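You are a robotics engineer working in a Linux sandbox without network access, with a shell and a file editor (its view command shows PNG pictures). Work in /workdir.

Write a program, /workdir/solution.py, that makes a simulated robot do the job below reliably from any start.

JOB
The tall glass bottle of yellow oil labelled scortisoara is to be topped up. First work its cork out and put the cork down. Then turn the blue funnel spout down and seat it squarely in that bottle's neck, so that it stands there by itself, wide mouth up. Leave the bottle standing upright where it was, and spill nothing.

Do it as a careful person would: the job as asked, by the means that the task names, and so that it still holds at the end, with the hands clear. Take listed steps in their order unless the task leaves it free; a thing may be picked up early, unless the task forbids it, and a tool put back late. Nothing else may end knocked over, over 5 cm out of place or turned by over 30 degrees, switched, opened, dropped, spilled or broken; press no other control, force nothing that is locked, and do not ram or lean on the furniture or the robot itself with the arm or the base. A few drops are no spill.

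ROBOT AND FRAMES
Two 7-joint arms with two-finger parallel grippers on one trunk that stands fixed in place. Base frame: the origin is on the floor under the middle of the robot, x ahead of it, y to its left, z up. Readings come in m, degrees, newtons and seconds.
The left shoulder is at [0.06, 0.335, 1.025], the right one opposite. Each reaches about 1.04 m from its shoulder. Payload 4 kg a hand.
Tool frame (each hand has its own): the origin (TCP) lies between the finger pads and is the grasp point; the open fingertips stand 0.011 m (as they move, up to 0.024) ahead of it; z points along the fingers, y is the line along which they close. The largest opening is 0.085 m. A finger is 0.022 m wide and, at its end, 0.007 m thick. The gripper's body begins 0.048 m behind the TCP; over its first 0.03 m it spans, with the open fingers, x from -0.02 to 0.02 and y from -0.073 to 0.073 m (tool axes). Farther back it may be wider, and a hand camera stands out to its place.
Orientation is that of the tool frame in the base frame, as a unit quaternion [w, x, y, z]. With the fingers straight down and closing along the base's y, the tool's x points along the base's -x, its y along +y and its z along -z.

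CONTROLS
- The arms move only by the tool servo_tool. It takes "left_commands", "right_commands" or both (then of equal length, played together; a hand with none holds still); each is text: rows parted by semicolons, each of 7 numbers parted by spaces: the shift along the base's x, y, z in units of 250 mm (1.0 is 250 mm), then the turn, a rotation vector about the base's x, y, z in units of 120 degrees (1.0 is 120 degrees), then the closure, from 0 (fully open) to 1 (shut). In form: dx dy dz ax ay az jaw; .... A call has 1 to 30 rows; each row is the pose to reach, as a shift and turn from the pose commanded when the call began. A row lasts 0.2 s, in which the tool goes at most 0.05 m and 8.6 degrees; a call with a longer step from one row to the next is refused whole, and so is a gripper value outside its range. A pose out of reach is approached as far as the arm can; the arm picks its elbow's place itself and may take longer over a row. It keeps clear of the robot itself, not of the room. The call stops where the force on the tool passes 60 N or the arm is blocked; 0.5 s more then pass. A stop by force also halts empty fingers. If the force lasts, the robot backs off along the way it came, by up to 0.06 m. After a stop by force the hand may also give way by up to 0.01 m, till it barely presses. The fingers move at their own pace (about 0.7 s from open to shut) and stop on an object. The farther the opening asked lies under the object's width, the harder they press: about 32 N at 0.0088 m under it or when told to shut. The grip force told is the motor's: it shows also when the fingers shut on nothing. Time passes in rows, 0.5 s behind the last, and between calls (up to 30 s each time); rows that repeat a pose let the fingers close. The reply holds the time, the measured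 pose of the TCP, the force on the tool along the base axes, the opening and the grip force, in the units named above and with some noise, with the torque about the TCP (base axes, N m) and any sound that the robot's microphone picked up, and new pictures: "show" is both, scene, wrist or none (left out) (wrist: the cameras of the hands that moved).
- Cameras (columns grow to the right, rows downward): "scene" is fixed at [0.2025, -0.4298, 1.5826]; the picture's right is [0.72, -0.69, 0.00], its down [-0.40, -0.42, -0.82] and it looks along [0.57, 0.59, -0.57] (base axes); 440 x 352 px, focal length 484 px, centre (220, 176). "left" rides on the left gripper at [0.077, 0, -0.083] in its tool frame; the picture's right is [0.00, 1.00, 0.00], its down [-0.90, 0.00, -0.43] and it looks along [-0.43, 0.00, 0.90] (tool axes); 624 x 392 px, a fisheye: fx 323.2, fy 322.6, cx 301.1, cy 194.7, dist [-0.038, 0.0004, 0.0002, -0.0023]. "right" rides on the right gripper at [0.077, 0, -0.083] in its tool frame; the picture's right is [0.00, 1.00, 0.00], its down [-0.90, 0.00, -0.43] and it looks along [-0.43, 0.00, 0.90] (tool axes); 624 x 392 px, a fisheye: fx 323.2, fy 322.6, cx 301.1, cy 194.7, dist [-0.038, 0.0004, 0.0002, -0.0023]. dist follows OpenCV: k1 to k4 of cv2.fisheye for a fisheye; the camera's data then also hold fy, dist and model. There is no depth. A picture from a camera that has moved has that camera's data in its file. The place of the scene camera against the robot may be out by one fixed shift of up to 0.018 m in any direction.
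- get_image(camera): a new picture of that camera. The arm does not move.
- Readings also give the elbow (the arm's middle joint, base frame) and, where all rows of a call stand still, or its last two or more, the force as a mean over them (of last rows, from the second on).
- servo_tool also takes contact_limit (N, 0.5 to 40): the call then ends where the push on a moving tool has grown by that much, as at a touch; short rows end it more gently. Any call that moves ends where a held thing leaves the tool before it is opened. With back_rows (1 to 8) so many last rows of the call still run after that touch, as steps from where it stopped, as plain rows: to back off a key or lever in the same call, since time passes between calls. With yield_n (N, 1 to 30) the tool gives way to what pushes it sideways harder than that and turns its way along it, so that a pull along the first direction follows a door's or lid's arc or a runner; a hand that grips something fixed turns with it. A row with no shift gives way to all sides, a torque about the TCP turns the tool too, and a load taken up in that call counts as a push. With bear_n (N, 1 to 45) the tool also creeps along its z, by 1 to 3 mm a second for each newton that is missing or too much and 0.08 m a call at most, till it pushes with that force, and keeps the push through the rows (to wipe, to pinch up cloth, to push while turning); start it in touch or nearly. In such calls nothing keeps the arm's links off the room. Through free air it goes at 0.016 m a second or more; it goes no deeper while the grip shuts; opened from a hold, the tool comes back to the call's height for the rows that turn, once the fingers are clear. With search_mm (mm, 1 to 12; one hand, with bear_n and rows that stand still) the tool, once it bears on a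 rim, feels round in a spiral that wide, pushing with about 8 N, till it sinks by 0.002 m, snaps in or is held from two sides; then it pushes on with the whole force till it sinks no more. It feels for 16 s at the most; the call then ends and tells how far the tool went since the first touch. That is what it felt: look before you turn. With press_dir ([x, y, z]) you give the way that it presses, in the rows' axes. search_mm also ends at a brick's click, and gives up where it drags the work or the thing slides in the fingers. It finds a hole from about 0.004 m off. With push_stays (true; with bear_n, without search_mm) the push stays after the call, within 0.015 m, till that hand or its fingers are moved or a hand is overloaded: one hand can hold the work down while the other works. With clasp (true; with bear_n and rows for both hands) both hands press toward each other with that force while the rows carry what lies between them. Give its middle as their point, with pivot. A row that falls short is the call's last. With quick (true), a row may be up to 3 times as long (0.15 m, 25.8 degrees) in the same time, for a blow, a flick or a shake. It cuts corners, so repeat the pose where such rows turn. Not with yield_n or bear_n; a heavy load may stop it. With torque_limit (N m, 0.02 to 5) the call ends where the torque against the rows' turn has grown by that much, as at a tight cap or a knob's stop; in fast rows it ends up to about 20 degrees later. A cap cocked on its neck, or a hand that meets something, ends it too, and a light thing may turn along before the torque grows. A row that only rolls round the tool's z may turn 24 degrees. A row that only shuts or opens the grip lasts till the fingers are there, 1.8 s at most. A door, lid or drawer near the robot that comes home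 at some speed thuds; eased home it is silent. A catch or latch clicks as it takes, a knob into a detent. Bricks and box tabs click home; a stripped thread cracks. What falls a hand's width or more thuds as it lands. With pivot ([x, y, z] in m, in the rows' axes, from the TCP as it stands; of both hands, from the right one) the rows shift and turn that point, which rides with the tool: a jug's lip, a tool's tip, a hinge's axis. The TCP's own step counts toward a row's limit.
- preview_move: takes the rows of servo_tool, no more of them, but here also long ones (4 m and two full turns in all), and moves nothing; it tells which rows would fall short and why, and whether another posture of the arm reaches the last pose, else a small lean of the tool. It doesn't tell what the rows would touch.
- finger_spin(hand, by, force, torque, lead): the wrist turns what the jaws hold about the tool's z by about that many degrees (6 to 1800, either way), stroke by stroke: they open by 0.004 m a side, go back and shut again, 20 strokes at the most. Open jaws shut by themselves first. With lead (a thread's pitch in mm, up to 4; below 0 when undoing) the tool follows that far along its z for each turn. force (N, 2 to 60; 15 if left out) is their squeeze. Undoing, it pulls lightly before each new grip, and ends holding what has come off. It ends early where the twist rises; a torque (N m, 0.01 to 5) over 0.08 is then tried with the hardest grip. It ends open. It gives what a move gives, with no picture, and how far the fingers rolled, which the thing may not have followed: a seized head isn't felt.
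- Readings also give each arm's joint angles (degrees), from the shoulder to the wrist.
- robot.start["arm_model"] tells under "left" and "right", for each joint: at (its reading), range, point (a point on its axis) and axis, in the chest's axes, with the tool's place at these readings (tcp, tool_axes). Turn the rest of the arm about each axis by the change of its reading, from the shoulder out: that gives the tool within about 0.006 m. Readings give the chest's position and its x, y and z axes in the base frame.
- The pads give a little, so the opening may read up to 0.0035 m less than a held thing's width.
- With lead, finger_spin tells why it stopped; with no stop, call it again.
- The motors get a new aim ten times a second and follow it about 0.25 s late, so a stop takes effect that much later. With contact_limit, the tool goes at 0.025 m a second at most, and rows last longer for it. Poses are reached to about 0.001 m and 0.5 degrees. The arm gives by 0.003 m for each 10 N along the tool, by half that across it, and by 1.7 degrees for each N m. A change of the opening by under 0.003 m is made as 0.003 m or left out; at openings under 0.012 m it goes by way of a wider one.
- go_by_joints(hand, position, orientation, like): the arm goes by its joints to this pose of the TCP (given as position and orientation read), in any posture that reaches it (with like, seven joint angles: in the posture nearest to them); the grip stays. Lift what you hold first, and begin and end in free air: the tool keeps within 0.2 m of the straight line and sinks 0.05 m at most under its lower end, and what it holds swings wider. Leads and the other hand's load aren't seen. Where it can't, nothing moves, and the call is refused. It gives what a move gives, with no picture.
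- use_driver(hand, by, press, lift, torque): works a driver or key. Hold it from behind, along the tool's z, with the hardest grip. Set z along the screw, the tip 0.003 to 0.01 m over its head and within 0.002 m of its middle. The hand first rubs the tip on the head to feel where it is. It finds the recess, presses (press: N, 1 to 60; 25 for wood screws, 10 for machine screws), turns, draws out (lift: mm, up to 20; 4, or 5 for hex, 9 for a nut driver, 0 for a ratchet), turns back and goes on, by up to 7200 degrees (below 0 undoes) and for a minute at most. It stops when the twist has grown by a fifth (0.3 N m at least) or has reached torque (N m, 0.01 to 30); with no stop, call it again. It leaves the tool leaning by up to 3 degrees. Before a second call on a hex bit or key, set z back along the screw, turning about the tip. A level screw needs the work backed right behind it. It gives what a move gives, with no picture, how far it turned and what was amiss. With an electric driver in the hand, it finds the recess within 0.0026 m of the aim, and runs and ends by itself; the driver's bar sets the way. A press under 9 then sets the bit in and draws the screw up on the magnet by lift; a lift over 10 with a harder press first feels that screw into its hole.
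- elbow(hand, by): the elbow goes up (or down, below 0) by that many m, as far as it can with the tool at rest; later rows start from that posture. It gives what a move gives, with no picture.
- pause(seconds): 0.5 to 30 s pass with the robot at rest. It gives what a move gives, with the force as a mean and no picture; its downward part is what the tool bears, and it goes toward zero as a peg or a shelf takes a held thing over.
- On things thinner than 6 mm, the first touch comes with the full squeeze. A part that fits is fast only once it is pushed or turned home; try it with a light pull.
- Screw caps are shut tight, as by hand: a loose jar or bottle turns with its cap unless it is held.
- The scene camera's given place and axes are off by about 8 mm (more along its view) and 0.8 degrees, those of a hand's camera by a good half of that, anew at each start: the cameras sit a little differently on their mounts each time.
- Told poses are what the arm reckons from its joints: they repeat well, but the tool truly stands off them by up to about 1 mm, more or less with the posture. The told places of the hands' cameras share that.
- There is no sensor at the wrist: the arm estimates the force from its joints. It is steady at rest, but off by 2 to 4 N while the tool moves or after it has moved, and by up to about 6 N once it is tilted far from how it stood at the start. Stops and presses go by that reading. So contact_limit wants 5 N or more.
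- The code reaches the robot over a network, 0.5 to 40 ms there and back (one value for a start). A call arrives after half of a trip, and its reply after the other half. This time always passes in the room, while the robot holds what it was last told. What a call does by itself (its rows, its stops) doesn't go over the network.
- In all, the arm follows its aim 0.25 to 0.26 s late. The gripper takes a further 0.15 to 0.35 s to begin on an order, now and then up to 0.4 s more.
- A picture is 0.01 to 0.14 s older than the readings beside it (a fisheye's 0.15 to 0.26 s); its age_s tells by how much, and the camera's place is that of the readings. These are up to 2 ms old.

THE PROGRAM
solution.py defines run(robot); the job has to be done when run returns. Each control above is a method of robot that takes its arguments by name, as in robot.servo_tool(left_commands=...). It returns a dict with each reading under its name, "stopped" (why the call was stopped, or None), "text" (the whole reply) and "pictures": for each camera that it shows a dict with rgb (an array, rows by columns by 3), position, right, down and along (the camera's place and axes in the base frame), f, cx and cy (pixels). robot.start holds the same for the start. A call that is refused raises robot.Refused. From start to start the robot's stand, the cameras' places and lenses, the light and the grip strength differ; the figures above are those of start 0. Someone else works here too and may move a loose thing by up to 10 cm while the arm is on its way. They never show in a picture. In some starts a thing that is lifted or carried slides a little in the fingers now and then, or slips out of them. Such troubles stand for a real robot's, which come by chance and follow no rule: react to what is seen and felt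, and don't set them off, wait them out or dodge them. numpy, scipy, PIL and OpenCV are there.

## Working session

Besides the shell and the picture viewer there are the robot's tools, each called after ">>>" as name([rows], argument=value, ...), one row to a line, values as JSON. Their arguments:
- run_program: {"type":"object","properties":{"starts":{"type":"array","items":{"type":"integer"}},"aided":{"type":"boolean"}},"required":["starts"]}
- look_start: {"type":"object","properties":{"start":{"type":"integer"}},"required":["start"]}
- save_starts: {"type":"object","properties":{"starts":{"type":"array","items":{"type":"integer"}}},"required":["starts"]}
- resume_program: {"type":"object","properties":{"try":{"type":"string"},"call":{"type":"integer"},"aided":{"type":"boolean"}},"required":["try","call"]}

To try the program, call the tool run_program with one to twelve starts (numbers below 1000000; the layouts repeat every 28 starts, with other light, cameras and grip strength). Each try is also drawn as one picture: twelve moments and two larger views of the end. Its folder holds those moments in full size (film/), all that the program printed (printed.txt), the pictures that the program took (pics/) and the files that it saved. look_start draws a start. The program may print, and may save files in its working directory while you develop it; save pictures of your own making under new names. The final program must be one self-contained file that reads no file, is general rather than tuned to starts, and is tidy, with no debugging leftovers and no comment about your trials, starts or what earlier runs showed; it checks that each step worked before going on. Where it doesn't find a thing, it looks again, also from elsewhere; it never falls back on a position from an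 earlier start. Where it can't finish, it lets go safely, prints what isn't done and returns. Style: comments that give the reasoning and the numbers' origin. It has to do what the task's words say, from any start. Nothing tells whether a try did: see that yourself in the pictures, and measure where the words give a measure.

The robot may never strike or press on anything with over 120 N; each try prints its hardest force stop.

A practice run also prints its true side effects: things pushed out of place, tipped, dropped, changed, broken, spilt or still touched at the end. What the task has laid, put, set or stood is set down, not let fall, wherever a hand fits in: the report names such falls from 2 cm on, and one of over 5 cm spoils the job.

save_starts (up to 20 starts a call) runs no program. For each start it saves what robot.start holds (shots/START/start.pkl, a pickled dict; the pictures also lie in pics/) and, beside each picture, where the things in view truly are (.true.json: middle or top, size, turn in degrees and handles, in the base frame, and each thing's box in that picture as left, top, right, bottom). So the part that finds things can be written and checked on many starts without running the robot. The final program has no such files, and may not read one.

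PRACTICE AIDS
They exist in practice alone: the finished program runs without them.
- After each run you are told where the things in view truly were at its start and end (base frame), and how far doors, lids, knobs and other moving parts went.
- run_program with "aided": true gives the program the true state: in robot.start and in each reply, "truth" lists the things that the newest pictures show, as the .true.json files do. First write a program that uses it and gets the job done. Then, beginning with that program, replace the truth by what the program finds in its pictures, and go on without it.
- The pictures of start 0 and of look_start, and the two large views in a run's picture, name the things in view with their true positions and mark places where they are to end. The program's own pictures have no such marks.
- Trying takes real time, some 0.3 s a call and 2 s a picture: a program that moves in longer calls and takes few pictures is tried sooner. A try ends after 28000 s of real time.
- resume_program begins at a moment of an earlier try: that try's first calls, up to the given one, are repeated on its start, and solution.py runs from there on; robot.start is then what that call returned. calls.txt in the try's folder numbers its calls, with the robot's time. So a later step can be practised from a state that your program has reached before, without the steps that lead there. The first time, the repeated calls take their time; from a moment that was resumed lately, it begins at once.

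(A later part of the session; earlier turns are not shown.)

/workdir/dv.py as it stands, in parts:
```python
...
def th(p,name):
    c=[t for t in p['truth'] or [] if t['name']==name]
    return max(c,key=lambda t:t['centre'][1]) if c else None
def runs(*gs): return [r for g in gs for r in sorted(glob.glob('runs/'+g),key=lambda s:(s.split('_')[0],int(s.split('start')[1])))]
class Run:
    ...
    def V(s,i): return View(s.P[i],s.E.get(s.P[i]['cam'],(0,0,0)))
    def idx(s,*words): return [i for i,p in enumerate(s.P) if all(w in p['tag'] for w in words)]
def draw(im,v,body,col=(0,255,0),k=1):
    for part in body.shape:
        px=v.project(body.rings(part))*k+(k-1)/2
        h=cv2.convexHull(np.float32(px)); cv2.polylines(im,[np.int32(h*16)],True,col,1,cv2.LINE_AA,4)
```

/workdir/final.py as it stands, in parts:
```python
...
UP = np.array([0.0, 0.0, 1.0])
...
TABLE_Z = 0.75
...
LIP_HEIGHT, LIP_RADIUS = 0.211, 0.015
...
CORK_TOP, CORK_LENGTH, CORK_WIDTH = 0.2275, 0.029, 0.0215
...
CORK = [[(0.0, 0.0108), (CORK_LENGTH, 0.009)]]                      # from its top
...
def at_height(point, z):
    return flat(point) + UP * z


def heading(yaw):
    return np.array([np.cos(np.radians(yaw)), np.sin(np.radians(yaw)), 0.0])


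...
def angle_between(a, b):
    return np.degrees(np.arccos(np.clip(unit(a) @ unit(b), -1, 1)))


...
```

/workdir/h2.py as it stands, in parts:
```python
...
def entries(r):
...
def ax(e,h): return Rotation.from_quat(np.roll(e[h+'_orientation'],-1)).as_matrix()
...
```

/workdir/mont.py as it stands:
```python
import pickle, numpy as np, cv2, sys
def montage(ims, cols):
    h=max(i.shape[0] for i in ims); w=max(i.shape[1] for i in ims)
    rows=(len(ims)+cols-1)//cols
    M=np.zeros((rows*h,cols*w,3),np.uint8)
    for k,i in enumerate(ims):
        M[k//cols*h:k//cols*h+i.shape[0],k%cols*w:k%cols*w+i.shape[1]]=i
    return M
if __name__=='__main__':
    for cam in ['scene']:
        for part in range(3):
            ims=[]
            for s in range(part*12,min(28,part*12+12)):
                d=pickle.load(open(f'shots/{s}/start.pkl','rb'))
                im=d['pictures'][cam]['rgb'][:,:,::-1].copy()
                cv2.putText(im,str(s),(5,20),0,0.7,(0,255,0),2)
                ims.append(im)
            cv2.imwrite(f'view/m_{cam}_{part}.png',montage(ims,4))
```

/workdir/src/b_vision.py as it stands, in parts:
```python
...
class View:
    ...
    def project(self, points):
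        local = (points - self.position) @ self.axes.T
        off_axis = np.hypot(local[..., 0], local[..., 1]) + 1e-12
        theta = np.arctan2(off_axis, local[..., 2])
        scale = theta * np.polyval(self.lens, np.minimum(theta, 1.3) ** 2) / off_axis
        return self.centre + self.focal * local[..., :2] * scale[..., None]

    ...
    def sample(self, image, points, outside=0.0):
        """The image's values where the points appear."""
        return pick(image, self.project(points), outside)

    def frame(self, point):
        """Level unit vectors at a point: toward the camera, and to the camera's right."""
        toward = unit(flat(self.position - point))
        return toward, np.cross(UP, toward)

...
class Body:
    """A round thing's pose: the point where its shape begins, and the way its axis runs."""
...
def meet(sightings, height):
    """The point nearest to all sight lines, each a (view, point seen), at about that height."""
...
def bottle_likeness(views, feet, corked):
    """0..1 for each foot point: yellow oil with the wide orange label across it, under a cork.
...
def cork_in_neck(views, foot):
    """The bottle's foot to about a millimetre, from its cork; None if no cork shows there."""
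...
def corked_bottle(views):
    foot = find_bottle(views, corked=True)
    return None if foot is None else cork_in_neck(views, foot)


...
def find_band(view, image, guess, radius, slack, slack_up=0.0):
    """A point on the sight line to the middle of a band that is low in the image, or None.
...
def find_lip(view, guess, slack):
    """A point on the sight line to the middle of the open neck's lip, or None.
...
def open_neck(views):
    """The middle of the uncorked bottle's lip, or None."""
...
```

```bash
cd /workdir; cat src/c_arms.py src/z_dev.py
```

```text
# ---------------------------------------------------------------------------------------------
# Moving
# ---------------------------------------------------------------------------------------------

def turn(axis, degrees):
    return Rotation.from_rotvec(np.asarray(axis) * degrees, degrees=True).as_matrix()


def pointing(yaw, pitch=0.0, roll=0.0):
    """Tool axes with the fingers along yaw and dipped by pitch. At roll 0 the camera is on top."""
    level = np.array([[0, 0, 1], [0, -1, 0], [1, 0, 0]])
    return Rotation.from_euler("ZYX", [yaw, pitch, roll], degrees=True).as_matrix() @ level


class Arm:
    """One arm. It keeps the pose last commanded, from which the rows of a call count."""

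    def __init__(self, robot, name):
        self.robot, self.name = robot, name
        self.note(robot.start)
        self.position, self.tool = self.tcp, self.axes
        self.opening = OPEN
        self.mount_error = np.zeros(3)

    def note(self, reply):
        self.tcp = np.array(reply[self.name + "_position"])
        self.axes = Rotation.from_quat(np.roll(reply[self.name + "_orientation"], -1)).as_matrix()
        self.width = reply[self.name + "_width"]
        self.joints = reply[self.name + "_joint angles"]

    def follow(self, poses, **options):
        """Run through (position, tool axes) poses; False if the hand was stopped or fell short."""
        rows = [[*(position - self.position) / 0.25,
                 *Rotation.from_matrix(tool @ self.tool.T).as_rotvec(degrees=True) / 120,
                 1 - self.opening / OPEN] for position, tool in poses]
        text = "; ".join(" ".join(f"{number:.5f}" for number in row) for row in rows)
        reply = self.robot.servo_tool(**{self.name + "_commands": text}, show="none", **options)
        self.note(reply)
        arrived = not reply["stopped"] and np.linalg.norm(self.tcp - poses[-1][0]) < 0.01
        self.position, self.tool = poses[-1] if arrived else (self.tcp, self.axes)
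        return arrived

    def reach(self, position=None, tool=None, step=0.04, **options):
        """Go straight to a pose, by so many m (and up to 7 degrees) a row; True if it got there."""
        shift = np.zeros(3) if position is None else position - self.position
        twist = Rotation.from_matrix(np.eye(3) if tool is None else tool @ self.tool.T)
        count = np.ceil(max(np.linalg.norm(shift) / step, np.degrees(twist.magnitude()) / 7, 1))
        poses = [(self.position + shift * part, turn(twist.as_rotvec(), np.degrees(part)) @ self.tool)
                 for part in np.arange(1, count + 1) / count]
        return all(self.follow(poses[first:first + 30], **options)
                   for first in range(0, len(poses), 30))

    def move(self, position=None, tool=None, step=0.04):
        """As reach, through free air, where nothing may be in the way."""
        if not self.reach(position, tool, step):
            raise Failure(f"the {self.name} arm could not get where it had to go")

    def back_off(self, distance):
        self.move(self.position - distance * self.tool[:, 2], step=0.02)

    def travel(self, position, tool):
        """Go to a pose by way of a height at which the hand clears everything on the table."""
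        if self.position[2] < CLEAR_Z - 0.005:
            self.move(at_height(self.position, CLEAR_Z))
        self.move(at_height(position, max(position[2], CLEAR_Z)), tool)
        if position[2] < CLEAR_Z:
            self.move(position)

    def swing(self, position, tool):
        """Go to a pose in free air with the elbow up and the wrist in the middle of its ranges."""
        quaternion = np.roll(Rotation.from_matrix(tool).as_quat(), 1)
        self.note(self.robot.go_by_joints(hand=self.name, position=list(map(float, position)),
                                          orientation=list(map(float, quaternion)),
                                          like=[20, 37, 1, 132, -4, -69, 0]))
        if np.linalg.norm(self.tcp - position) > 0.01:
            raise Failure(f"the {self.name} arm was stopped on its way to the table")
        self.position, self.tool = position, tool

    def grip(self, opening):
        """Open or shut to that width, and wait for the fingers, which begin up to 0.75 s late."""
        self.opening = opening
        self.follow([(self.position, self.tool)] * 4)

    def holds(self, size):
        """Whether the shut fingers stand a thing's width apart. The pads give by up to 3.5 mm."""
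        return self.opening == SHUT and size - 0.007 < self.width < size + 0.005

    def picture(self):
        # Pictures are up to 0.26 s older than the pose told with them, so the arm rests first.
        self.note(self.robot.pause(seconds=0.5))
        return self.robot.get_image(camera=self.name)["pictures"][self.name]

    def look(self):
        return View(self.picture(), self.mount_error)

    def calibrate(self):
        """Find the camera's true place from the open fingers; gives the view it was found in."""
        picture = self.picture()
        error, contrast = mount_error(View(picture), self.tcp, self.axes, self.width)
        if contrast > 0.4:                              # 0.7 when all edges are matched
            self.mount_error = error
        return View(picture, self.mount_error)


# ---- DEV ONLY: logging wrapper ----
import pickle as _pk, sys as _sys, traceback as _tb
class _Log:
    def __init__(s, robot):
        s.r=robot; s.Refused=robot.Refused; s.start=robot.start; s.n=0; s.pics=[]; s.last={}; s.truth={}; s.f=open('log.txt','w')
        s.note(robot.start,'start')
    def note(s,o,tag):
        s.last.update({k:v for k,v in o.items() if k.startswith(('left_','right_'))})
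        for t in o.get('truth',[]) or []:
            if 'centre' not in t: continue
            old=s.truth.get(t['name'])
            same=[u for u in o['truth'] if u['name']==t['name']]
            if old is None: t=max(same,key=lambda u:u['centre'][1])
            else: t=min(same,key=lambda u:np.linalg.norm(np.array(u['centre'])-old['centre']))
            if old is None or np.linalg.norm(np.array(t['centre'])-old['centre'])<.125 or t['name']=='funnel' or t['centre'][1]>old['centre'][1]: s.truth[t['name']]=t
        print('##',s.n,tag,'\n   ',o['text'].replace('\n',' | '),file=s.f)
        if o.get('truth'): print('    TRUTH',[(t['name'],t['centre'],t.get('size'),t.get('yaw'),t.get('tilt')) for t in s.truth.values() if t['name'] in ('cork','funnel','oil bottle')],file=s.f)
        s.f.flush()
        for c,p in (o.get('pictures') or {}).items(): s.pics.append(dict(p,cam=c,tag='#%d '%s.n+tag,truth=o.get('truth'),read=dict(s.last)))
        s.n+=1
        return o
    def __getattr__(s,name):
        def call(**kw):
            fr=_sys._getframe(1); st=[]
            while fr and fr.f_code.co_name!='run':
                if isinstance(fr.f_locals.get('self'),Job): st.append(fr.f_code.co_name)
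                fr=fr.f_back
            who=kw.get('camera') or kw.get('hand') or ' '.join(k[:-9] for k in kw if k.endswith('_commands'))
            return s.note(getattr(s.r,name)(**kw),'%s %s %s'%('<'.join(st[:2]),name,who))
        return call
_run=run
def run(robot):
    log=_Log(robot)
    try: _run(log)
    finally: _pk.dump(log.pics,open('pics.pkl','wb'))
```

```bash
cd /workdir; cat src/d_job.py
```

```text
# ---------------------------------------------------------------------------------------------
# The job
# ---------------------------------------------------------------------------------------------

# Places from which the left hand overlooks the table: x, y, z, yaw, pitch. The right mirrors them.
LOOKOUTS = ((0.60, 0.22, CLEAR_Z, -22, 12), (0.70, 0.32, CLEAR_Z + 0.05, -45, 22),
            (0.66, 0.12, CLEAR_Z + 0.10, -5, 28))


def lookout(arm, number):
    x, y, z, yaw, pitch = LOOKOUTS[number]
    side = 1 if arm.name == "left" else -1
    return np.array([x, side * y, z]), pointing(side * yaw, pitch)


def stayed(before, now, limit):
    return now is not None and apart(before, now) < limit


class Job:
    def __init__(self, robot):
        self.left, self.right = Arm(robot, "left"), Arm(robot, "right")
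        self.views = []             # the pictures in which a thing was last searched for
        self.bottle = None          # the middle of the bottle's foot
        self.cork_spot = None

    # Looking ---------------------------------------------------------------------------------

    def get_ready(self):
        for arm in (self.left, self.right):
            arm.swing(*lookout(arm, 0))
            arm.calibrate()

    def search(self, what, find, *arms):
        """Look for a thing from where these hands are, and then from the lookouts."""
        for number in (None, *range(len(LOOKOUTS))):
            if number is not None:
                for arm in arms:
                    arm.travel(*lookout(arm, number))
            self.views = [arm.look() for arm in arms]
            found = find(self.views)
            if found is not None:
                return found
        raise Failure(f"{what} was not found")

    def watch_bottle(self):
        """Put the right camera square to the left hand's view, over the other bottles' corks."""
        self.right.travel(at_height(self.bottle - 0.135 * heading(47), TABLE_Z + 0.28),
                          pointing(47, 6))

    # The bottle ------------------------------------------------------------------------------

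    def hold_bottle(self):
        """Take the bottle by two flat sides, so that it neither lifts nor turns with its cork."""
        left = self.left
        for _ in range(TRIES):
            self.bottle = self.search("the scortisoara bottle", corked_bottle, left, self.right)
            if self.reach_bottle():
                left.grip(SHUT)
                if left.holds(BOTTLE_SIDE):
                    return
            self.release_bottle()
            left.travel(*lookout(left, 0))
        raise Failure("the bottle could not be gripped")

    def reach_bottle(self):
        """Bring the fingers round the bottle by stages; False if it is moved meanwhile."""
        left, right = self.left, self.right

        def approach(views):
            # Of the bottle's four sides, take the one that the left arm meets from its own side.
            return (label_yaw(views, self.bottle) + 85) % 90 - 85

        yaw = approach(self.views)
        self.watch_bottle()
        left.travel(self.bottle - 0.10 * heading(yaw) + 0.20 * UP, pointing(yaw))
        views = [left.look(), right.look()]
        foot, watched = cork_in_neck(views, self.bottle), cork_in_neck(views[1:], self.bottle)
        if watched is None or not stayed(self.bottle, foot, 0.015):
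            return False
        self.bottle = foot
        self.views += views
        yaw = approach(views)
        for back in (0.07, 0.0):
            # 0.11 up is just under the bottle's shoulder, and leaves the neck to the other hand.
            left.move(foot - back * heading(yaw) + 0.11 * UP, pointing(yaw), step=0.02)
            if not stayed(watched, cork_in_neck([right.look()], watched), 0.003):
                return False
        return True

    def release_bottle(self):
        self.left.grip(OPEN)
        self.left.back_off(0.06)

    # The cork --------------------------------------------------------------------------------

    def pull_cork(self):
        right = self.right
        # In front of the bottle and to the right of the left hand, the table is empty as a rule.
        self.cork_spot = free_spot(self.views, self.bottle + 0.12 * heading(205))
        if self.cork_spot is None:
            raise Failure("there is no room on the table for the cork")
        # Dipped by 28 degrees, the hand clears the left one, and can later reach the table.
        tool = pointing(15, 28)
        for _ in range(TRIES):
            views = [right.look()]
            right.opening = 0.047
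            right.move(self.bottle + CORK_TOP * UP - 0.07 * tool[:, 2], tool)
            foot = cork_in_neck([*views, right.look()], self.bottle)
            if foot is not None:
                self.bottle = foot
                # Here the pads cover the cork, and their lowest corner just clears the lip.
                right.move(foot + (CORK_TOP + 0.0025) * UP - 0.004 * tool[:, 2], step=0.015)
                right.grip(SHUT)
                if self.work_cork_out():
                    return
                right.grip(0.047)
                right.back_off(0.05)
            right.opening = OPEN
            self.watch_bottle()
        raise Failure("the cork did not come out")

    def work_cork_out(self):
        """Twist the cork to and fro while drawing it up; True if it is then free and in the hand."""
        right = self.right
        if not right.holds(CORK_WIDTH):
            return False
        start, tool = right.position, right.tool
        # 13 mm of it are in the neck; 30 mm leave room for the give of both arms.
        right.follow([(start + 0.002 * row * UP, turn(UP, 8 * np.sin(row * np.pi / 3)) @ tool)
                      for row in range(1, 16)])
        if not right.holds(CORK_WIDTH):
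            return False
        # A cork that is still in the neck won't come sideways.
        if not right.reach(right.position - 0.025 * unit(flat(tool[:, 2])), contact_limit=10):
            right.reach(start, tool, step=0.01)
            return False
        return right.holds(CORK_WIDTH)

    def put_cork_down(self):
        right, spot = self.right, self.cork_spot
        right.move(at_height(spot, TABLE_Z + 0.2), step=0.03)
        right.move(spot + 0.055 * UP, step=0.03)
        if not right.holds(CORK_WIDTH):
            raise Failure("the cork slipped from the fingers")
        # The cork's foot is 34 mm under the TCP. A stop well above that is only noise.
        for _ in range(TRIES):
            right.reach(spot + 0.024 * UP, step=0.005, contact_limit=5)
            if right.tcp[2] < TABLE_Z + 0.042:
                break
        right.grip(0.043)
        right.move(right.position - 0.05 * right.tool[:, 2] + 0.02 * UP, step=0.02)
        right.opening = OPEN

    # The funnel ------------------------------------------------------------------------------

    def take_funnel(self):
        """Take the standing funnel by the root of its spout, with level fingers."""
        left = self.left
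        for _ in range(TRIES):
            left.opening = OPEN
            left.travel(*lookout(left, 0))
            if self.reach_funnel(self.search("the funnel", find_standing_funnel, left, self.right)):
                left.grip(SHUT)
                left.move(at_height(left.position, TABLE_Z + 0.17), step=0.015)
                if left.holds(SPOUT_WIDTH):
                    return
                left.grip(OPEN)
        raise Failure("the funnel could not be picked up")

    def reach_funnel(self, foot):
        """Bring the fingers round the spout by stages; False if the funnel is moved meanwhile."""
        left = self.left
        # The nearer the funnel, the more from the side, to keep the wrist beyond the chair.
        yaw = -np.degrees(np.arccos(np.clip((foot[0] - WRIST_X) / (HAND_LENGTH + 0.06), 0.4, 0.9)))
        left.travel(foot - 0.09 * heading(yaw) + 0.21 * UP, pointing(yaw, 18))
        # At last the pads lie just above the cone, with the spout 5 mm ahead of the TCP.
        for back, height, limit in ((0.07, 0.11, 0.02), (0.005, 0.087, 0.008)):
            seen = find_standing_funnel([left.look()])
            if not stayed(foot, seen, limit):
                return False
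            foot = seen
            left.move(foot - back * heading(yaw) + height * UP, pointing(yaw), step=0.015)
        return True

    def turn_funnel_over(self):
        """Roll the hand over beside the bottle, beyond the 0.12 that the funnel sweeps."""
        left = self.left
        yaw = -33                                       # nearly square to the right camera's view
        left.move(at_height(self.bottle + 0.19 * heading(93), TABLE_Z + 0.17), pointing(yaw), step=0.02)
        way = -1 if left.joints[6] > 0 else 1           # toward the middle of the wrist's range
        for roll in (90, 180):
            left.move(tool=pointing(yaw, 0, way * roll))
        if not left.holds(SPOUT_WIDTH):
            raise Failure("the funnel slipped from the fingers")

    def aim_funnel(self, aside):
        """Hold the spout upright, 12 mm over the neck; gives its tip in the tool's axes, or None."""
        left, right = self.left, self.right
        lip = self.bottle + LIP_HEIGHT * UP
        # The tip and the axis as gripped. The funnel may have slid since, so the pictures decide.
        tip, axis = np.array([0.038, 0.0, 0.005]), np.array([-1.0, 0.0, 0.0])
        left.travel(lip + 0.016 * UP - left.tool @ tip, left.tool)
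        for _ in range(TRIES):
            views = [left.look(), right.look()]
            if not left.holds(SPOUT_WIDTH):
                raise Failure("the funnel slipped from the fingers")
            seen = spout_over_neck(*views, Body(FUNNEL, left.tcp + left.axes @ tip, left.axes @ axis), lip)
            if seen is None:
                return None
            funnel, lip = seen
            self.bottle = at_height(lip, TABLE_Z)
            tip, axis = (funnel.origin - left.tcp) @ left.axes, funnel.axis @ left.axes
            aim, lean = lip + aside + 0.012 * UP, angle_between(funnel.axis, UP)
            print('aim', ((aim - funnel.origin) * 1e3).round(1), round(lean, 1), (tip * 1e3).round(1), lip.round(4))
            # The lean is seen to a degree, and the neck takes up 3.
            upright = turn(unit(np.cross(funnel.axis, UP)), lean) if lean > 2.5 else np.eye(3)
            left.move(aim - upright @ left.axes @ tip, upright @ left.tool, step=0.01)
            # The spout has 1.8 mm of play in the neck; a step smaller than that needs no new look.
            if apart(aim, funnel.origin) < 0.0015 and lean <= 2.5:
                return tip
        return None

    def insert_spout(self):
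        left = self.left
        tip = None
        for attempt in range(TRIES + 1):
            if tip is None:
                lip = self.search("the open bottle", open_neck, self.right)
                self.bottle = at_height(lip, TABLE_Z)
                self.watch_bottle()
            # After a miss, aim a little to one side and then to the others.
            tip = self.aim_funnel(0.001 * heading(120 * attempt) * (attempt > 1))
            if tip is None:
                continue
            hover = left.position
            # Down till the fingers, 11 mm under the TCP, are 2 mm short of the lip.
            left.reach(at_height(hover, TABLE_Z + LIP_HEIGHT + 0.013), step=0.004, contact_limit=5)
            depth = TABLE_Z + LIP_HEIGHT - (left.tcp + left.axes @ tip)[2]
            print('down', (hover - left.tcp).round(4), round(depth, 4))
            if depth > 0.008:
                return
            left.move(hover, step=0.01)                 # the tip has met the lip
        raise Failure("the spout did not go into the neck")

    def seat_funnel(self):
        """Let the funnel down into the neck, and turn it a little if it wedges too early."""
        left = self.left
        position, tool = left.position, left.tool
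        neck = at_height(self.bottle, position[2])
        for twist in (0, 12, -16, 8):
            if twist:
                left.move(position, tool, step=0.015)
                for opening in (0.043, 0.034, 0.027):   # so far shut, the fingers carry the cone
                    left.grip(opening)
                left.move(neck + turn(UP, twist) @ (position - neck), turn(UP, twist) @ tool)
            # As the fingers part, the cone slides down between them: it sinks and doesn't fall.
            for opening in (0.0205, 0.027, 0.034, 0.043, 0.06):
                if opening > left.opening:
                    left.grip(opening)
            left.back_off(0.1)
            seen = funnel_in_neck(self.right.look(), self.bottle + LIP_HEIGHT * UP)
            print('seat', seen)
            if seen is None:
                raise Failure("the funnel did not stay in the neck")
            depth, lean = seen
            if depth > 0.042 and lean < 5:              # right home, it is 47 mm deep
                return
        if depth < 0.03 or lean > 8:
            raise Failure("the funnel does not sit squarely")


def run(robot):
    job = Job(robot)
    try:
        job.get_ready()
        job.hold_bottle()
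        job.pull_cork()
        job.put_cork_down()
        job.right.travel(*lookout(job.right, 0))
        job.release_bottle()
        job.take_funnel()
        job.turn_funnel_over()
        job.insert_spout()
        job.seat_funnel()
    except (Failure, robot.Refused) as trouble:
        print("Not done:", trouble)
        job.left.look(), job.right.look()
```

```bash
cd /workdir; cat dv.py; cat pv.py; cat h2.py; cat runs/015_start22/printed.txt; grep -n "^##" runs/015_start22/log.txt | tail -70
```

```text
import glob,pickle,time,sys
exec(open('src/a_head.py').read()+open('src/b_vision.py').read())
from mont import montage
np.set_printoptions(precision=1,suppress=True,linewidth=220,sign=' ',floatmode='fixed')
def q2R(q): return Rotation.from_quat([q[1],q[2],q[3],q[0]]).as_matrix()
def pose(p,h): r=p['read']; return np.array(r[h+'_position']),q2R(r[h+'_orientation'])
def shot(p): return View(p),*pose(p,p['cam']),p['read'][p['cam']+'_width']
def th(p,name):
    c=[t for t in p['truth'] or [] if t['name']==name]
    return max(c,key=lambda t:t['centre'][1]) if c else None
def runs(*gs): return [r for g in gs for r in sorted(glob.glob('runs/'+g),key=lambda s:(s.split('_')[0],int(s.split('start')[1])))]
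class Run:
    def __init__(s,r):
        s.name=r; s.P=pickle.load(open(r+'/pics.pkl','rb')); s.E={}
        for p in s.P:
            if 'get_ready' in p['tag'] and p['cam'] not in s.E: s.E[p['cam']]=mount_error(*shot(p))[0]
    def V(s,i): return View(s.P[i],s.E.get(s.P[i]['cam'],(0,0,0)))
    def idx(s,*words): return [i for i,p in enumerate(s.P) if all(w in p['tag'] for w in words)]
def draw(im,v,body,col=(0,255,0),k=1):
    for part in body.shape:
        px=v.project(body.rings(part))*k+(k-1)/2
        h=cv2.convexHull(np.float32(px)); cv2.polylines(im,[np.int32(h*16)],True,col,1,cv2.LINE_AA,4)
import sys,pickle,cv2,numpy as np
from mont import montage
# usage: pv.py run [indices] 
P=pickle.load(open(sys.argv[1]+'/pics.pkl','rb'))
idx=[int(i) for i in sys.argv[2].split(',')] if len(sys.argv)>2 else range(len(P))
ims=[]
for i in idx:
    im=P[i]['rgb'][:,:,::-1].copy(); cv2.putText(im,f"{i} {P[i]['cam']} {P[i]['tag'][:40]}",(5,16),0,0.5,(0,255,0),1); ims.append(im)
cv2.imwrite('view/v.png',montage(ims,3 if len(ims)>4 else 2))
# in-hand history of funnel (tip in left tool axes) and cork (in right tool axes)
import sys,re,ast,numpy as np,glob
from scipy.spatial.transform import Rotation
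def entries(r):
    E=[];st={}
    for l in open(r+'/log.txt'):
        if l.startswith('##'): E.append(dict(st,n=int(l.split()[1]),tag=' '.join(l.split()[2:]),fresh=False))
        elif 'TRUTH' in l:
            for t in ast.literal_eval(l.strip()[6:]): st[t[0]]=E[-1][t[0]]=(np.array(t[1]),t[3],t[4])
        elif ' | ' in l:
            E[-1]['fresh']=True; E[-1]['text']=l
            for p in l.strip().split(' | '):
                k,_,v=p.partition(': ')
                if k.startswith(('left_','right_')) or k=='t':
                    try: st[k]=E[-1][k]=np.array(ast.literal_eval(v))
                    except Exception: pass
    return E
def ax(e,h): return Rotation.from_quat(np.roll(e[h+'_orientation'],-1)).as_matrix()
if __name__=='__main__':
  np.set_printoptions(precision=0,suppress=True,floatmode='fixed')
  for r in [r for g in sys.argv[1:] for r in sorted(glob.glob('runs/'+g),key=lambda s:(s.split('_')[0],int(s.split('start')[1])))]:
    out=[];last={}
    for e in entries(r):
        if not e['fresh']: continue
        for name,h,w in (('funnel','left',.03),('cork','right',.03)):
            if name in e and e[h+'_width']<w and e[h+'_grip_force']>8:
                c,yaw,tilt=e[name]; v=(c-e[h+'_position'])@ax(e,h)*1e3
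                if name=='cork' and np.linalg.norm(v)>40: continue
                if name not in last or np.linalg.norm(v-last[name])>2.5: out.append('%d %s %s%s/%s w%.1f f%.0f'%(e['n'],e['tag'].split()[0][:14],name[0],v,tilt,e[h+'_width']*1e3,e[h+'_grip_force'])); last[name]=v
    print(r[5:],'; '.join(out))
Not done: the spout did not go into the neck
250:## 83 aim_funnel<insert_spout servo_tool left 
253:## 84 aim_funnel<insert_spout servo_tool left 
256:## 85 aim_funnel<insert_spout pause  
259:## 86 aim_funnel<insert_spout get_image left 
262:## 87 aim_funnel<insert_spout pause  
265:## 88 aim_funnel<insert_spout get_image right 
268:## 89 search<insert_spout pause  
271:## 90 search<insert_spout get_image right 
274:## 91 search<insert_spout servo_tool right 
277:## 92 search<insert_spout servo_tool right 
280:## 93 search<insert_spout pause  
283:## 94 search<insert_spout get_image right 
286:## 95 watch_bottle<insert_spout servo_tool right 
289:## 96 watch_bottle<insert_spout servo_tool right 
292:## 97 aim_funnel<insert_spout servo_tool left 
295:## 98 aim_funnel<insert_spout servo_tool left 
298:## 99 aim_funnel<insert_spout servo_tool left 
301:## 100 aim_funnel<insert_spout pause  
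304:## 101 aim_funnel<insert_spout get_image left 
307:## 102 aim_funnel<insert_spout pause  
310:## 103 aim_funnel<insert_spout get_image right 
313:## 104 search<insert_spout pause  
316:## 105 search<insert_spout get_image right 
319:## 106 search<insert_spout servo_tool right 
322:## 107 search<insert_spout servo_tool right 
325:## 108 search<insert_spout pause  
328:## 109 search<insert_spout get_image right 
331:## 110 watch_bottle<insert_spout servo_tool right 
334:## 111 watch_bottle<insert_spout servo_tool right 
337:## 112 aim_funnel<insert_spout servo_tool left 
340:## 113 aim_funnel<insert_spout servo_tool left 
343:## 114 aim_funnel<insert_spout servo_tool left 
346:## 115 aim_funnel<insert_spout pause  
349:## 116 aim_funnel<insert_spout get_image left 
352:## 117 aim_funnel<insert_spout pause  
355:## 118 aim_funnel<insert_spout get_image right 
358:## 119 search<insert_spout pause  
361:## 120 search<insert_spout get_image right 
364:## 121 search<insert_spout servo_tool right 
367:## 122 search<insert_spout servo_tool right 
370:## 123 search<insert_spout pause  
373:## 124 search<insert_spout get_image right 
376:## 125 watch_bottle<insert_spout servo_tool right 
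379:## 126 watch_bottle<insert_spout servo_tool right 
382:## 127 aim_funnel<insert_spout servo_tool left 
385:## 128 aim_funnel<insert_spout servo_tool left 
388:## 129 aim_funnel<insert_spout servo_tool left 
391:## 130 aim_funnel<insert_spout pause  
394:## 131 aim_funnel<insert_spout get_image left 
397:## 132 aim_funnel<insert_spout pause  
400:## 133 aim_funnel<insert_spout get_image right 
403:## 134 search<insert_spout pause  
406:## 135 search<insert_spout get_image right 
409:## 136 search<insert_spout servo_tool right 
412:## 137 search<insert_spout servo_tool right 
415:## 138 search<insert_spout pause  
418:## 139 search<insert_spout get_image right 
421:## 140 watch_bottle<insert_spout servo_tool right 
424:## 141 watch_bottle<insert_spout servo_tool right 
427:## 142 aim_funnel<insert_spout servo_tool left 
430:## 143 aim_funnel<insert_spout servo_tool left 
433:## 144 aim_funnel<insert_spout servo_tool left 
436:## 145 aim_funnel<insert_spout pause  
439:## 146 aim_funnel<insert_spout get_image left 
442:## 147 aim_funnel<insert_spout pause  
445:## 148 aim_funnel<insert_spout get_image right 
448:## 149  pause  
451:## 150  get_image left 
454:## 151  pause  
457:## 152  get_image right 
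```

```bash
cd /workdir; python3 h2.py 015_start22; python3 - <<'E'
from dv import *
R=Run('runs/015_start22')
print(R.E)
for i,p in enumerate(R.P): print(i,p['tag'],[ (n,th(p,n)['centre']) for n in ('oil bottle','funnel') if th(p,n)])
E
```

```text
015_start22 32 pull_cork c[-15.  -0.  12.]/0 w21.6 f22; 58 take_funnel f[-26.   8.   9.]/0 w18.0 f23; 70 aim_funnel<ins f[-25.  11.   9.]/180 w18.0 f23
{'left': array([ 0.0,  0.0, -0.0]), 'right': array([ 0.0, -0.0, -0.0])}
0 #0 start [('oil bottle', [0.889, 0.012, 0.855]), ('funnel', [0.88, 0.19, 0.812])]
1 #0 start [('oil bottle', [0.889, 0.012, 0.855]), ('funnel', [0.88, 0.19, 0.812])]
2 #0 start [('oil bottle', [0.889, 0.012, 0.855]), ('funnel', [0.88, 0.19, 0.812])]
3 #3 get_ready get_image left [('oil bottle', [0.889, 0.012, 0.855]), ('funnel', [0.88, 0.19, 0.812])]
4 #6 get_ready get_image right [('oil bottle', [0.889, 0.012, 0.855]), ('funnel', [0.88, 0.19, 0.812])]
5 #8 search<hold_bottle get_image left [('oil bottle', [0.889, 0.012, 0.855]), ('funnel', [0.88, 0.19, 0.812])]
6 #10 search<hold_bottle get_image right [('oil bottle', [0.889, 0.012, 0.855]), ('funnel', [0.88, 0.19, 0.812])]
7 #16 reach_bottle<hold_bottle get_image left [('oil bottle', [0.889, 0.012, 0.855]), ('funnel', [0.88, 0.19, 0.812])]
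8 #18 reach_bottle<hold_bottle get_image right [('oil bottle', [0.889, 0.012, 0.855]), ('funnel', [0.88, 0.19, 0.812])]
9 #21 reach_bottle<hold_bottle get_image right [('oil bottle', [0.889, 0.012, 0.855]), ('funnel', [0.88, 0.19, 0.812])]
10 #24 reach_bottle<hold_bottle get_image right [('oil bottle', [0.889, 0.012, 0.855]), ('funnel', [0.88, 0.19, 0.812])]
11 #27 pull_cork get_image right [('oil bottle', [0.89, 0.012, 0.855]), ('funnel', [0.88, 0.19, 0.812])]
12 #30 pull_cork get_image right [('oil bottle', [0.89, 0.012, 0.855]), ('funnel', [0.88, 0.19, 0.812])]
13 #47 search<take_funnel get_image left [('oil bottle', [0.89, 0.011, 0.855]), ('funnel', [0.88, 0.19, 0.812])]
14 #49 search<take_funnel get_image right [('oil bottle', [0.89, 0.011, 0.855]), ('funnel', [0.88, 0.19, 0.812])]
15 #53 reach_funnel<take_funnel get_image left [('oil bottle', [0.89, 0.011, 0.855]), ('funnel', [0.88, 0.19, 0.812])]
16 #56 reach_funnel<take_funnel get_image left [('oil bottle', [0.89, 0.011, 0.855]), ('funnel', [0.88, 0.19, 0.812])]
17 #64 search<insert_spout get_image right [('oil bottle', [0.89, 0.011, 0.855]), ('funnel', [0.892, 0.207, 0.946])]
18 #71 aim_funnel<insert_spout get_image left [('oil bottle', [0.89, 0.011, 0.855]), ('funnel', [0.905, 0.029, 1.04])]
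19 #73 aim_funnel<insert_spout get_image right [('oil bottle', [0.89, 0.011, 0.855]), ('funnel', [0.905, 0.029, 1.04])]
20 #75 search<insert_spout get_image right [('oil bottle', [0.89, 0.011, 0.855]), ('funnel', [0.905, 0.029, 1.04])]
21 #79 search<insert_spout get_image right [('oil bottle', [0.89, 0.011, 0.855]), ('funnel', [0.905, 0.029, 1.04])]
22 #86 aim_funnel<insert_spout get_image left [('oil bottle', [0.89, 0.011, 0.855]), ('funnel', [0.905, 0.029, 1.04])]
23 #88 aim_funnel<insert_spout get_image right [('oil bottle', [0.89, 0.011, 0.855]), ('funnel', [0.905, 0.029, 1.04])]
24 #90 search<insert_spout get_image right [('oil bottle', [0.89, 0.011, 0.855]), ('funnel', [0.905, 0.029, 1.04])]
25 #94 search<insert_spout get_image right [('oil bottle', [0.89, 0.011, 0.855]), ('funnel', [0.905, 0.029, 1.04])]
26 #101 aim_funnel<insert_spout get_image left [('oil bottle', [0.89, 0.011, 0.855]), ('funnel', [0.905, 0.029, 1.04])]
27 #103 aim_funnel<insert_spout get_image right [('oil bottle', [0.89, 0.011, 0.855]), ('funnel', [0.905, 0.029, 1.04])]
28 #105 search<insert_spout get_image right [('oil bottle', [0.89, 0.011, 0.855]), ('funnel', [0.905, 0.029, 1.04])]
29 #109 search<insert_spout get_image right [('oil bottle', [0.89, 0.011, 0.855]), ('funnel', [0.905, 0.03, 1.04])]
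30 #116 aim_funnel<insert_spout get_image left [('oil bottle', [0.89, 0.011, 0.855]), ('funnel', [0.906, 0.03, 1.041])]
31 #118 aim_funnel<insert_spout get_image right [('oil bottle', [0.89, 0.011, 0.855]), ('funnel', [0.906, 0.03, 1.04])]
32 #120 search<insert_spout get_image right [('oil bottle', [0.89, 0.011, 0.855]), ('funnel', [0.906, 0.03, 1.04])]
33 #124 search<insert_spout get_image right [('oil bottle', [0.89, 0.011, 0.855]), ('funnel', [0.906, 0.03, 1.041])]
34 #131 aim_funnel<insert_spout get_image left [('oil bottle', [0.89, 0.011, 0.855]), ('funnel', [0.906, 0.03, 1.04])]
35 #133 aim_funnel<insert_spout get_image right [('oil bottle', [0.89, 0.011, 0.855]), ('funnel', [0.906, 0.03, 1.04])]
36 #135 search<insert_spout get_image right [('oil bottle', [0.89, 0.011, 0.855]), ('funnel', [0.906, 0.03, 1.04])]
37 #139 search<insert_spout get_image right [('oil bottle', [0.89, 0.011, 0.855]), ('funnel', [0.906, 0.03, 1.04])]
38 #146 aim_funnel<insert_spout get_image left [('oil bottle', [0.89, 0.011, 0.855]), ('funnel', [0.906, 0.03, 1.04])]
39 #148 aim_funnel<insert_spout get_image right [('oil bottle', [0.89, 0.011, 0.855]), ('funnel', [0.906, 0.03, 1.04])]
40 #150  get_image left [('oil bottle', [0.89, 0.011, 0.855]), ('funnel', [0.906, 0.03, 1.04])]
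41 #152  get_image right [('oil bottle', [0.89, 0.011, 0.855]), ('funnel', [0.906, 0.03, 1.04])]
```

```bash
cd /workdir; python3 pv.py runs/015_start22 17,18,19,21
```

```text
(no output)
```

View /workdir/view/v.png

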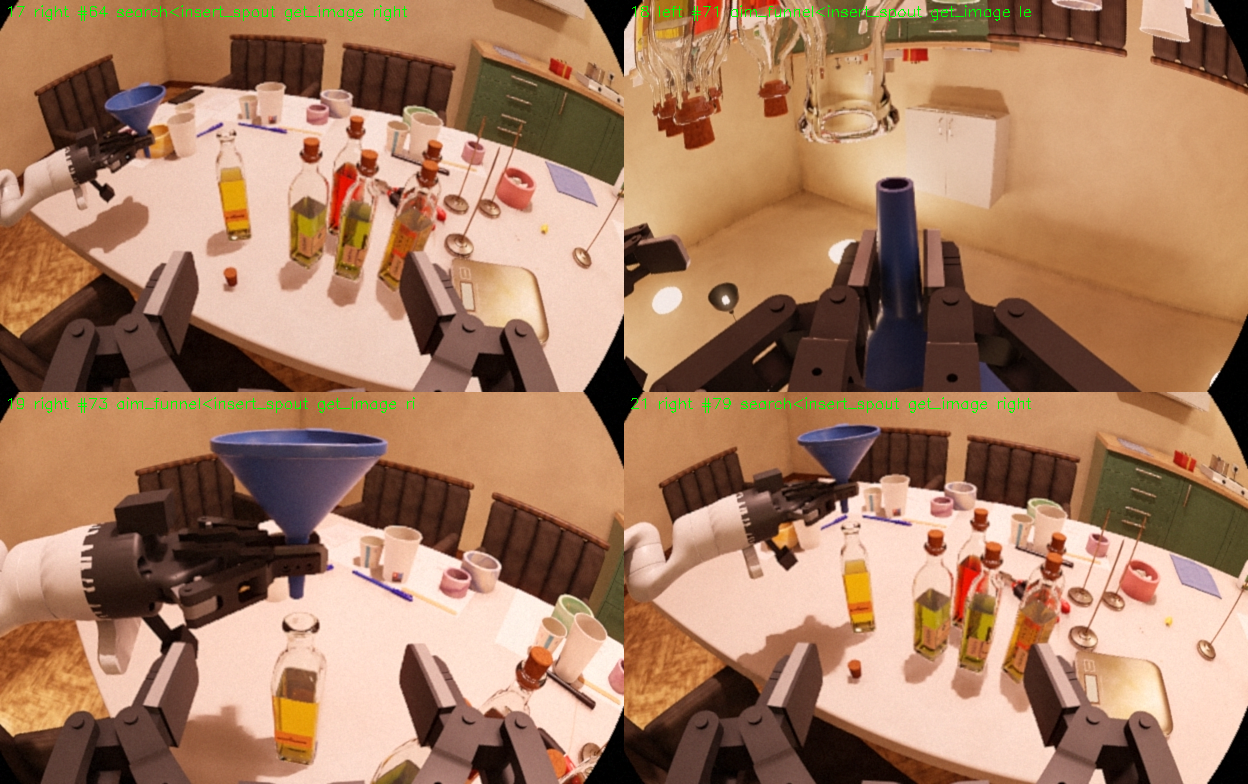

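```bash
cd /workdir; python3 - <<'E'
from dv import *
for r in runs('015_*','014_*'):
    R=Run(r)
    i=R.idx('aim_funnel','right')
    if not i: continue
    i=i[0]; v=R.V(i); b=np.array(th(R.P[i],'oil bottle')['centre']); lip=at_height(b,TABLE_Z+LIP_HEIGHT)
    l=find_lip(v,lip,0.02)
    j=R.idx('search<insert','right')
    far=open_neck([R.V(j[0])]) if j else None
    foot=at_height(b,TABLE_Z)
    t,rt=v.frame(foot)
    col=np.maximum(v.label,v.oil)
    c=[np.mean([v.sample(col,(foot+0.023*t+s*rt+h*UP)[None]) for s in(-.012,0,.012)]) for h in (0.02,0.04,0.06,0.08,0.1)]
    print(r[5:],None if l is None else (meet([(v,l)],lip[2])-lip)*1e3, None if far is None else (far-lip)*1e3, np.array(c)*10, bottle_likeness([v],foot[None],False))
E
```

```text
015_start20 [ 0.2 -0.7 -0.0] [ 1.2 -0.5  0.0] [  0.0   6.5  10.0   8.3  10.0] [ 0.0]
015_start21 [-4.3 -2.4  0.0] [-6.9 -1.2  0.0] [  8.9   6.3  10.0   5.4   5.9] [ 0.0]
015_start22 [-1.3  2.6  0.0] [ 6.5 11.5 -0.0] [ 3.4  4.6  7.3  7.5  8.6] [ 0.0]
015_start23 [ 0.1  0.8  0.0] [ 2.1 -0.2  0.0] [  0.1   6.1  10.0   8.6  10.0] [ 0.0]
015_start24 [-1.2 -1.3  0.0] [ 0.0  0.2  0.0] [  1.0   5.8  10.0   8.9  10.0] [ 0.4]
015_start25 [-1.4 -0.0  0.0] [ 1.2  2.1  0.0] [  4.5   3.8  10.0   8.9  10.0] [ 0.2]
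015_start26 [-4.3 -2.0  0.0] [-7.2 -1.6  0.0] [  5.0   3.1   9.6   9.6  10.0] [ 0.5]
015_start27 [-1.2 -2.5  0.0] [-0.5 -2.7 -0.0] [  6.0   3.3  10.0   8.3  10.0] [ 0.2]
015_start28 [-3.8 -4.9  0.0] [-9.0 -4.6 -0.0] [  5.1   8.2  10.0  10.0  10.0] [ 0.8]
015_start29 [-4.6 -1.4 -0.0] [-7.8  0.8 -0.0] [  3.4   5.1  10.0   9.9  10.0] [ 0.2]
015_start30 [-4.5 -4.3 -0.0] [-8.1 -6.9  0.0] [  6.0   5.7  10.0  10.0  10.0] [ 0.4]
015_start31 [-1.8 -2.5 -0.0] [-2.5 -2.1  0.0] [  1.7   6.1  10.0   9.6  10.0] [ 0.8]Traceback (most recent call last):
  File "<stdin>", line 3, in <module>
  File "/workdir/dv.py", line 14, in __init__
    s.name=r; s.P=pickle.load(open(r+'/pics.pkl','rb')); s.E={}
                              ~~~~^^^^^^^^^^^^^^^^^^^^
FileNotFoundError: [Errno 2] No such file or directory: 'runs/014_start13/pics.pkl'
```

```bash
cd /workdir; python3 - <<'E'
from dv import *
import os
rng=np.random.default_rng(0)
for r in runs('015_*','013_*','012_*'):
    if not os.path.exists(r+'/pics.pkl'): continue
    R=Run(r)
    i=R.idx('aim_funnel','left')
    if not i: continue
    i=i[0]; b=np.array(th(R.P[i],'oil bottle')['centre']); lip=at_height(b,TABLE_Z+LIP_HEIGHT)
    out=[]
    for v in (R.V(i),R.V(i+1)):
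        ref=find_lip(v,lip,0.008); bad=0; none=0
        for k in range(12):
            l=find_lip(v,lip+0.014*heading(30*k),0.02)
            if l is None: none+=1
            elif np.radians(angle_between(l-v.position,ref-v.position))*np.linalg.norm(ref-v.position)>0.0015: bad+=1
        out.append((bad,none))
    print(r[5:],out)
E
```

```text
015_start20 [(4, 0), (0, 0)]
015_start21 [(8, 0), (0, 0)]
015_start22 [(7, 0), (0, 0)]
015_start23 [(8, 0), (0, 0)]
015_start24 [(5, 0), (0, 0)]
015_start25 [(8, 0), (0, 0)]
015_start26 [(5, 0), (0, 0)]
015_start27 [(7, 0), (0, 0)]
015_start28 [(7, 0), (0, 0)]
015_start29 [(9, 0), (0, 0)]
015_start30 [(5, 0), (0, 0)]
015_start31 [(7, 0), (0, 0)]
013_start3 [(8, 0), (0, 0)]
013_start13 [(6, 0), (0, 0)]
013_start14 [(7, 0), (0, 0)]
013_start15 [(5, 0), (0, 0)]
013_start16 [(7, 0), (0, 0)]
013_start17 [(4, 0), (0, 0)]
013_start18 [(4, 0), (0, 0)]
013_start19 [(5, 0), (0, 0)]
012_start3 [(8, 0), (0, 0)]
012_start11 [(6, 1), (0, 0)]
```

```bash
cd /workdir; python3 - <<'E'
from dv import *
import os
for r in runs('015_*','013_*','012_*'):
    if not os.path.exists(r+'/pics.pkl'): continue
    R=Run(r)
    i=R.idx('aim_funnel','left')
    if not i: continue
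    i=i[0]; b=np.array(th(R.P[i],'oil bottle')['centre']); lip=at_height(b,TABLE_Z+LIP_HEIGHT)
    out=[]
    v=R.V(i); n=v.frame(lip)[1]
    ref=find_lip(v,lip,0.008)
    for sl,up in ((0.02,0.02),(0.02,0.008),(0.015,0.006)):
        e=[]
        for k in range(12):
            l=find_band(v,v.shade,lip-0.003*UP+0.011*heading(30*k),LIP_RADIUS,sl,up)
            e.append(np.nan if l is None else abs(v.frame(l)[1]@(l-lip)))
        out.append(np.array([np.isnan(e).sum(),np.nanmax(e)*1e3]))
    print(r[5:],round(n@(ref-lip)*1e3,1),*out)
E
```

```text
015_start20 1.6 [ 0.0  1.9] [ 0.0  1.9] [ 0.0  1.9]
015_start21 -1.6 [  0.0  22.3] [  0.0  22.3] [ 0.0  2.1]
015_start22 1.4 [ 0.0  3.0] [ 0.0  3.0] [ 0.0  3.0]
015_start23 2.0 [  0.0  24.1] [  0.0  24.1] [ 0.0  2.3]
015_start24 -1.0 [ 0.0  1.3] [ 0.0  1.3] [ 0.0  1.3]
015_start25 -3.4 [ 0.0  4.0] [ 0.0  4.0] [ 0.0  4.0]
015_start26 -0.0 [ 0.0  0.5] [ 0.0  0.5] [ 0.0  0.5]
015_start27 1.0 [  0.0  26.8] [  0.0  26.8] [ 0.0  1.4]
015_start28 -1.0 [ 0.0  1.3] [ 0.0  1.3] [ 0.0  1.3]
015_start29 1.0 [  0.0  24.2] [  0.0  24.2] [  0.0  24.1]
015_start30 3.0 [ 0.0  3.2] [ 0.0  3.2] [ 0.0  3.2]
015_start31 0.6 [  0.0  24.1] [  0.0  24.1] [ 0.0  0.9]
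013_start3 2.6 [ 0.0  3.0] [ 0.0  3.0] [ 0.0  3.0]
013_start13 1.2 [ 0.0  1.4] [ 0.0  1.4] [ 0.0  1.4]
013_start14 -1.2 [ 0.0  1.6] [ 0.0  1.6] [ 0.0  1.6]
013_start15 1.0 [  0.0  26.5] [  1.0  26.6] [ 1.0  1.4]
013_start16 -0.8 [  0.0  22.7] [  0.0  22.7] [ 0.0  1.5]
013_start17 2.0 [ 0.0  4.1] [ 0.0  4.1] [ 0.0  4.1]
013_start18 1.0 [ 0.0  1.3] [ 0.0  1.3] [ 0.0  1.3]
013_start19 -3.6 [ 0.0  3.8] [ 0.0  3.8] [ 0.0  3.8]
012_start3 2.2 [ 0.0  6.5] [ 0.0  2.6] [ 0.0  2.6]
012_start11 -0.2 [ 0.0  0.6] [ 0.0  0.6] [ 0.0  0.6]
```

```bash
cd /workdir; cat > bh.py <<'E'
import sys
from h2 import *
np.set_printoptions(precision=1,suppress=True,floatmode='fixed')
for r in [r for g in sys.argv[1:] for r in sorted(glob.glob('runs/'+g),key=lambda s:(s.split('_')[0],int(s.split('start')[1])))]:
    try: E=entries(r)
    except FileNotFoundError: continue
    b0=E[0]['oil bottle'][0]; last=b0; out=[]
    for e in E:
        b=e['oil bottle'][0]
        if np.linalg.norm(b-last)>0.0015:
            loc=(b0-e['left_position'])@ax(e,'left')*1e3
            out.append('%d %s %s yaw%s'%(e['n'],e['tag'].split()[0][:12],(b-b0)*1e3,e['oil bottle'][1])+(' inL%s'%loc if 'hold' in e['tag'] else '')); last=b
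    print(r[5:],'; '.join(out))
E
python3 bh.py '015_*' '013_*' '012_*'
```

```text
015_start20 
015_start21 25 hold_bottle [ 1.0 -1.0  1.0] yaw-51.0 inL[-5.8  0.0  1.3]; 33 work_cork_ou [ 0.0 -2.0  0.0] yaw-50.0
015_start22 
015_start23 32 pull_cork [ 1.0 -1.0  1.0] yaw-51.0
015_start24 
015_start25 
015_start26 
015_start27 33 work_cork_ou [2.0 0.0 0.0] yaw-50.0
015_start28 25 hold_bottle [-3.0 -5.0  1.0] yaw-51.0 inL[-5.4 -5.7 -1.3]
015_start29 25 hold_bottle [-1.0 -2.0  0.0] yaw-55.0 inL[-5.5 -0.8  0.6]
015_start30 32 pull_cork [ 0.0 -2.0  1.0] yaw-53.0
015_start31 
013_start3 33 work_cork_ou [ 1.0 -1.0  1.0] yaw-52.0
013_start13 
013_start14 29 pull_cork [-1.0 -1.0  1.0] yaw-51.0
013_start15 33 work_cork_ou [ 2.0 -1.0  1.0] yaw-53.0; 87 seat_funnel [3.0 1.0 1.0] yaw-53.0; 89 seat_funnel [3.0 7.0 2.0] yaw-53.0; 90 seat_funnel [2.0 0.0 1.0] yaw-53.0
013_start16 28 pull_cork [ 1.0 -1.0  1.0] yaw-51.0
013_start17 
013_start18 
013_start19 35 put_cork_dow [ 2.0 -1.0  1.0] yaw-51.0
012_start3 34 work_cork_ou [2.0 0.0 0.0] yaw-53.0
012_start11 25 hold_bottle [-2.0 -4.0  1.0] yaw-52.0 inL[-5.0 -3.9 -1.5]
```

```bash
cd /workdir; python3 - <<'E'
from dv import *
import os
for r in runs('015_*','012_*'):
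    if not os.path.exists(r+'/pics.pkl'): continue
    R=Run(r)
    i=R.idx('reach_bottle','left')[0]
    b=at_height(np.array(th(R.P[i],'oil bottle')['centre']),TABLE_Z)
    s=R.idx('search<hold')
    far=corked_bottle([R.V(s[0]),R.V(s[1])])
    L,Rr=R.V(i),R.V(i+1)
    f=lambda x: None if x is None else (x-b)[:2]*1e3
    print(r[5:],'far',f(far),'both',f(cork_in_neck([L,Rr],far)),'L',f(cork_in_neck([L],far)),'Ltrue',f(cork_in_neck([L],b)),'R',f(cork_in_neck([Rr],far)),R.E['left']*1e3,R.E['right']*1e3)
E
```

```text
015_start20 far [ 0.4 -1.2] both [ 0.0 -0.4] L [-0.3 -0.3] Ltrue [-0.3 -0.3] R [ 0.7  0.1] [ 1.8  0.8 -6.8] [-3.7  4.0  5.5]
015_start21 far [-1.6  2.0] both [-1.0  0.3] L [-3.8  4.3] Ltrue [-3.7  4.3] R [-2.2 -1.4] [ 2.2  1.7  7.7] [ 6.1 -3.1  1.8]
015_start22 far [ 0.0  3.1] both [-0.6  1.5] L [ 3.3 -5.1] Ltrue [ 3.3 -5.1] R [ 0.3  3.2] [ 8.6  0.7 -2.8] [ 0.8 -1.0 -5.9]
015_start23 far [ 1.7 -1.4] both [ 0.3  0.2] L [-2.0  2.7] Ltrue [-2.1  2.7] R [ 1.6  0.9] [ 1.1  2.4  1.0] [ 5.8  1.4 -6.5]
015_start24 far [ 0.9  0.0] both [-0.4 -0.6] L [-2.8  2.2] Ltrue [-2.8  2.2] R [-0.3 -1.1] [ 4.4 -2.5 -2.3] [ 0.7  4.9 -7.1]
015_start25 far [ 2.2  1.1] both [-0.3 -0.2] L [-0.6  0.0] Ltrue [-0.6 -0.0] R [ 0.2  0.2] [ 6.3 -0.6  5.0] [-1.0  1.6  4.0]
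015_start26 far [-1.7  1.2] both [-1.4  0.2] L [-0.5 -0.5] Ltrue [-0.4 -0.5] R [-2.8 -1.0] [ 3.5  0.5 -3.4] [ 1.6  1.6  6.9]
015_start27 far [ 1.9 -0.3] both [ 1.3 -0.1] L [-3.0  4.9] Ltrue [-3.0  4.9] R [-0.2 -2.3] [-2.7  2.3  2.5] [ 0.4 -1.8  4.8]
015_start28 far [ 0.7  1.3] both [-3.6 -5.4] L [-5.3 -3.4] Ltrue [-5.3 -3.4] R [-3.2 -5.4] [-0.7  0.7  2.5] [-3.6  2.6  6.6]
015_start29 far [-3.0  3.4] both [-1.2 -0.2] L [ 0.4 -2.0] Ltrue [ 1.0 -2.1] R [-3.6 -1.9] [ 4.5  0.2  8.0] [-4.2 -5.1  0.1]
015_start30 far [ 0.3 -0.8] both [-0.1 -1.1] L [-0.6  0.4] Ltrue [-0.6  0.4] R [-2.8 -3.8] [ 0.8 -0.6 -3.1] [ 3.1  3.0  4.3]
015_start31 far [ 5.4  0.2] both [ 0.4 -2.1] L [ 4.2 -7.7] Ltrue [ 4.2 -7.6] R [-0.4 -1.7] [ 1.0 -2.9  9.8] [ -1.5   0.4 -13.1]
012_start3 far [-0.4  2.1] both [ 0.3  1.3] L [-0.7  3.6] Ltrue [-0.7  3.6] R [-1.3 -0.3] [-1.2 -3.5 10.1] [-0.8 -0.8  8.6]
012_start11 far [ 1.2 -2.4] both [-1.6 -3.9] L None Ltrue None R [-1.6 -3.9] [ 0.5 -0.2 -0.5] [ 1.0 -1.0  2.0]
```

```bash
cd /workdir; python3 - <<'E'
from dv import *
ims=[]
for r in ('015_start28','012_start11','015_start31'):
    R=Run('runs/'+r)
    i=R.idx('reach_bottle','left')[0]
    b=at_height(np.array(th(R.P[i],'oil bottle')['centre']),TABLE_Z)
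    for j in (i,i+1):
        v=R.V(j); k=4
        im=cv2.resize(R.P[j]['rgb'][:,:,::-1],None,fx=k,fy=k,interpolation=cv2.INTER_CUBIC)
        draw(im,v,Body(CORK,b+CORK_TOP*UP,-UP),k=k)
        c=np.int32(v.project(b+CORK_TOP*UP)*k)
        m=cv2.resize(np.uint8(v.cork*255),None,fx=k,fy=k)[...,None].repeat(3,2)
        for x in (im,m): ims.append(np.pad(x,((200,200),(200,200),(0,0)))[c[1]+60:c[1]+380,c[0]+40:c[0]+360])
cv2.imwrite('view/v.png',montage(ims,4))
E
```

```text
(no output)
```

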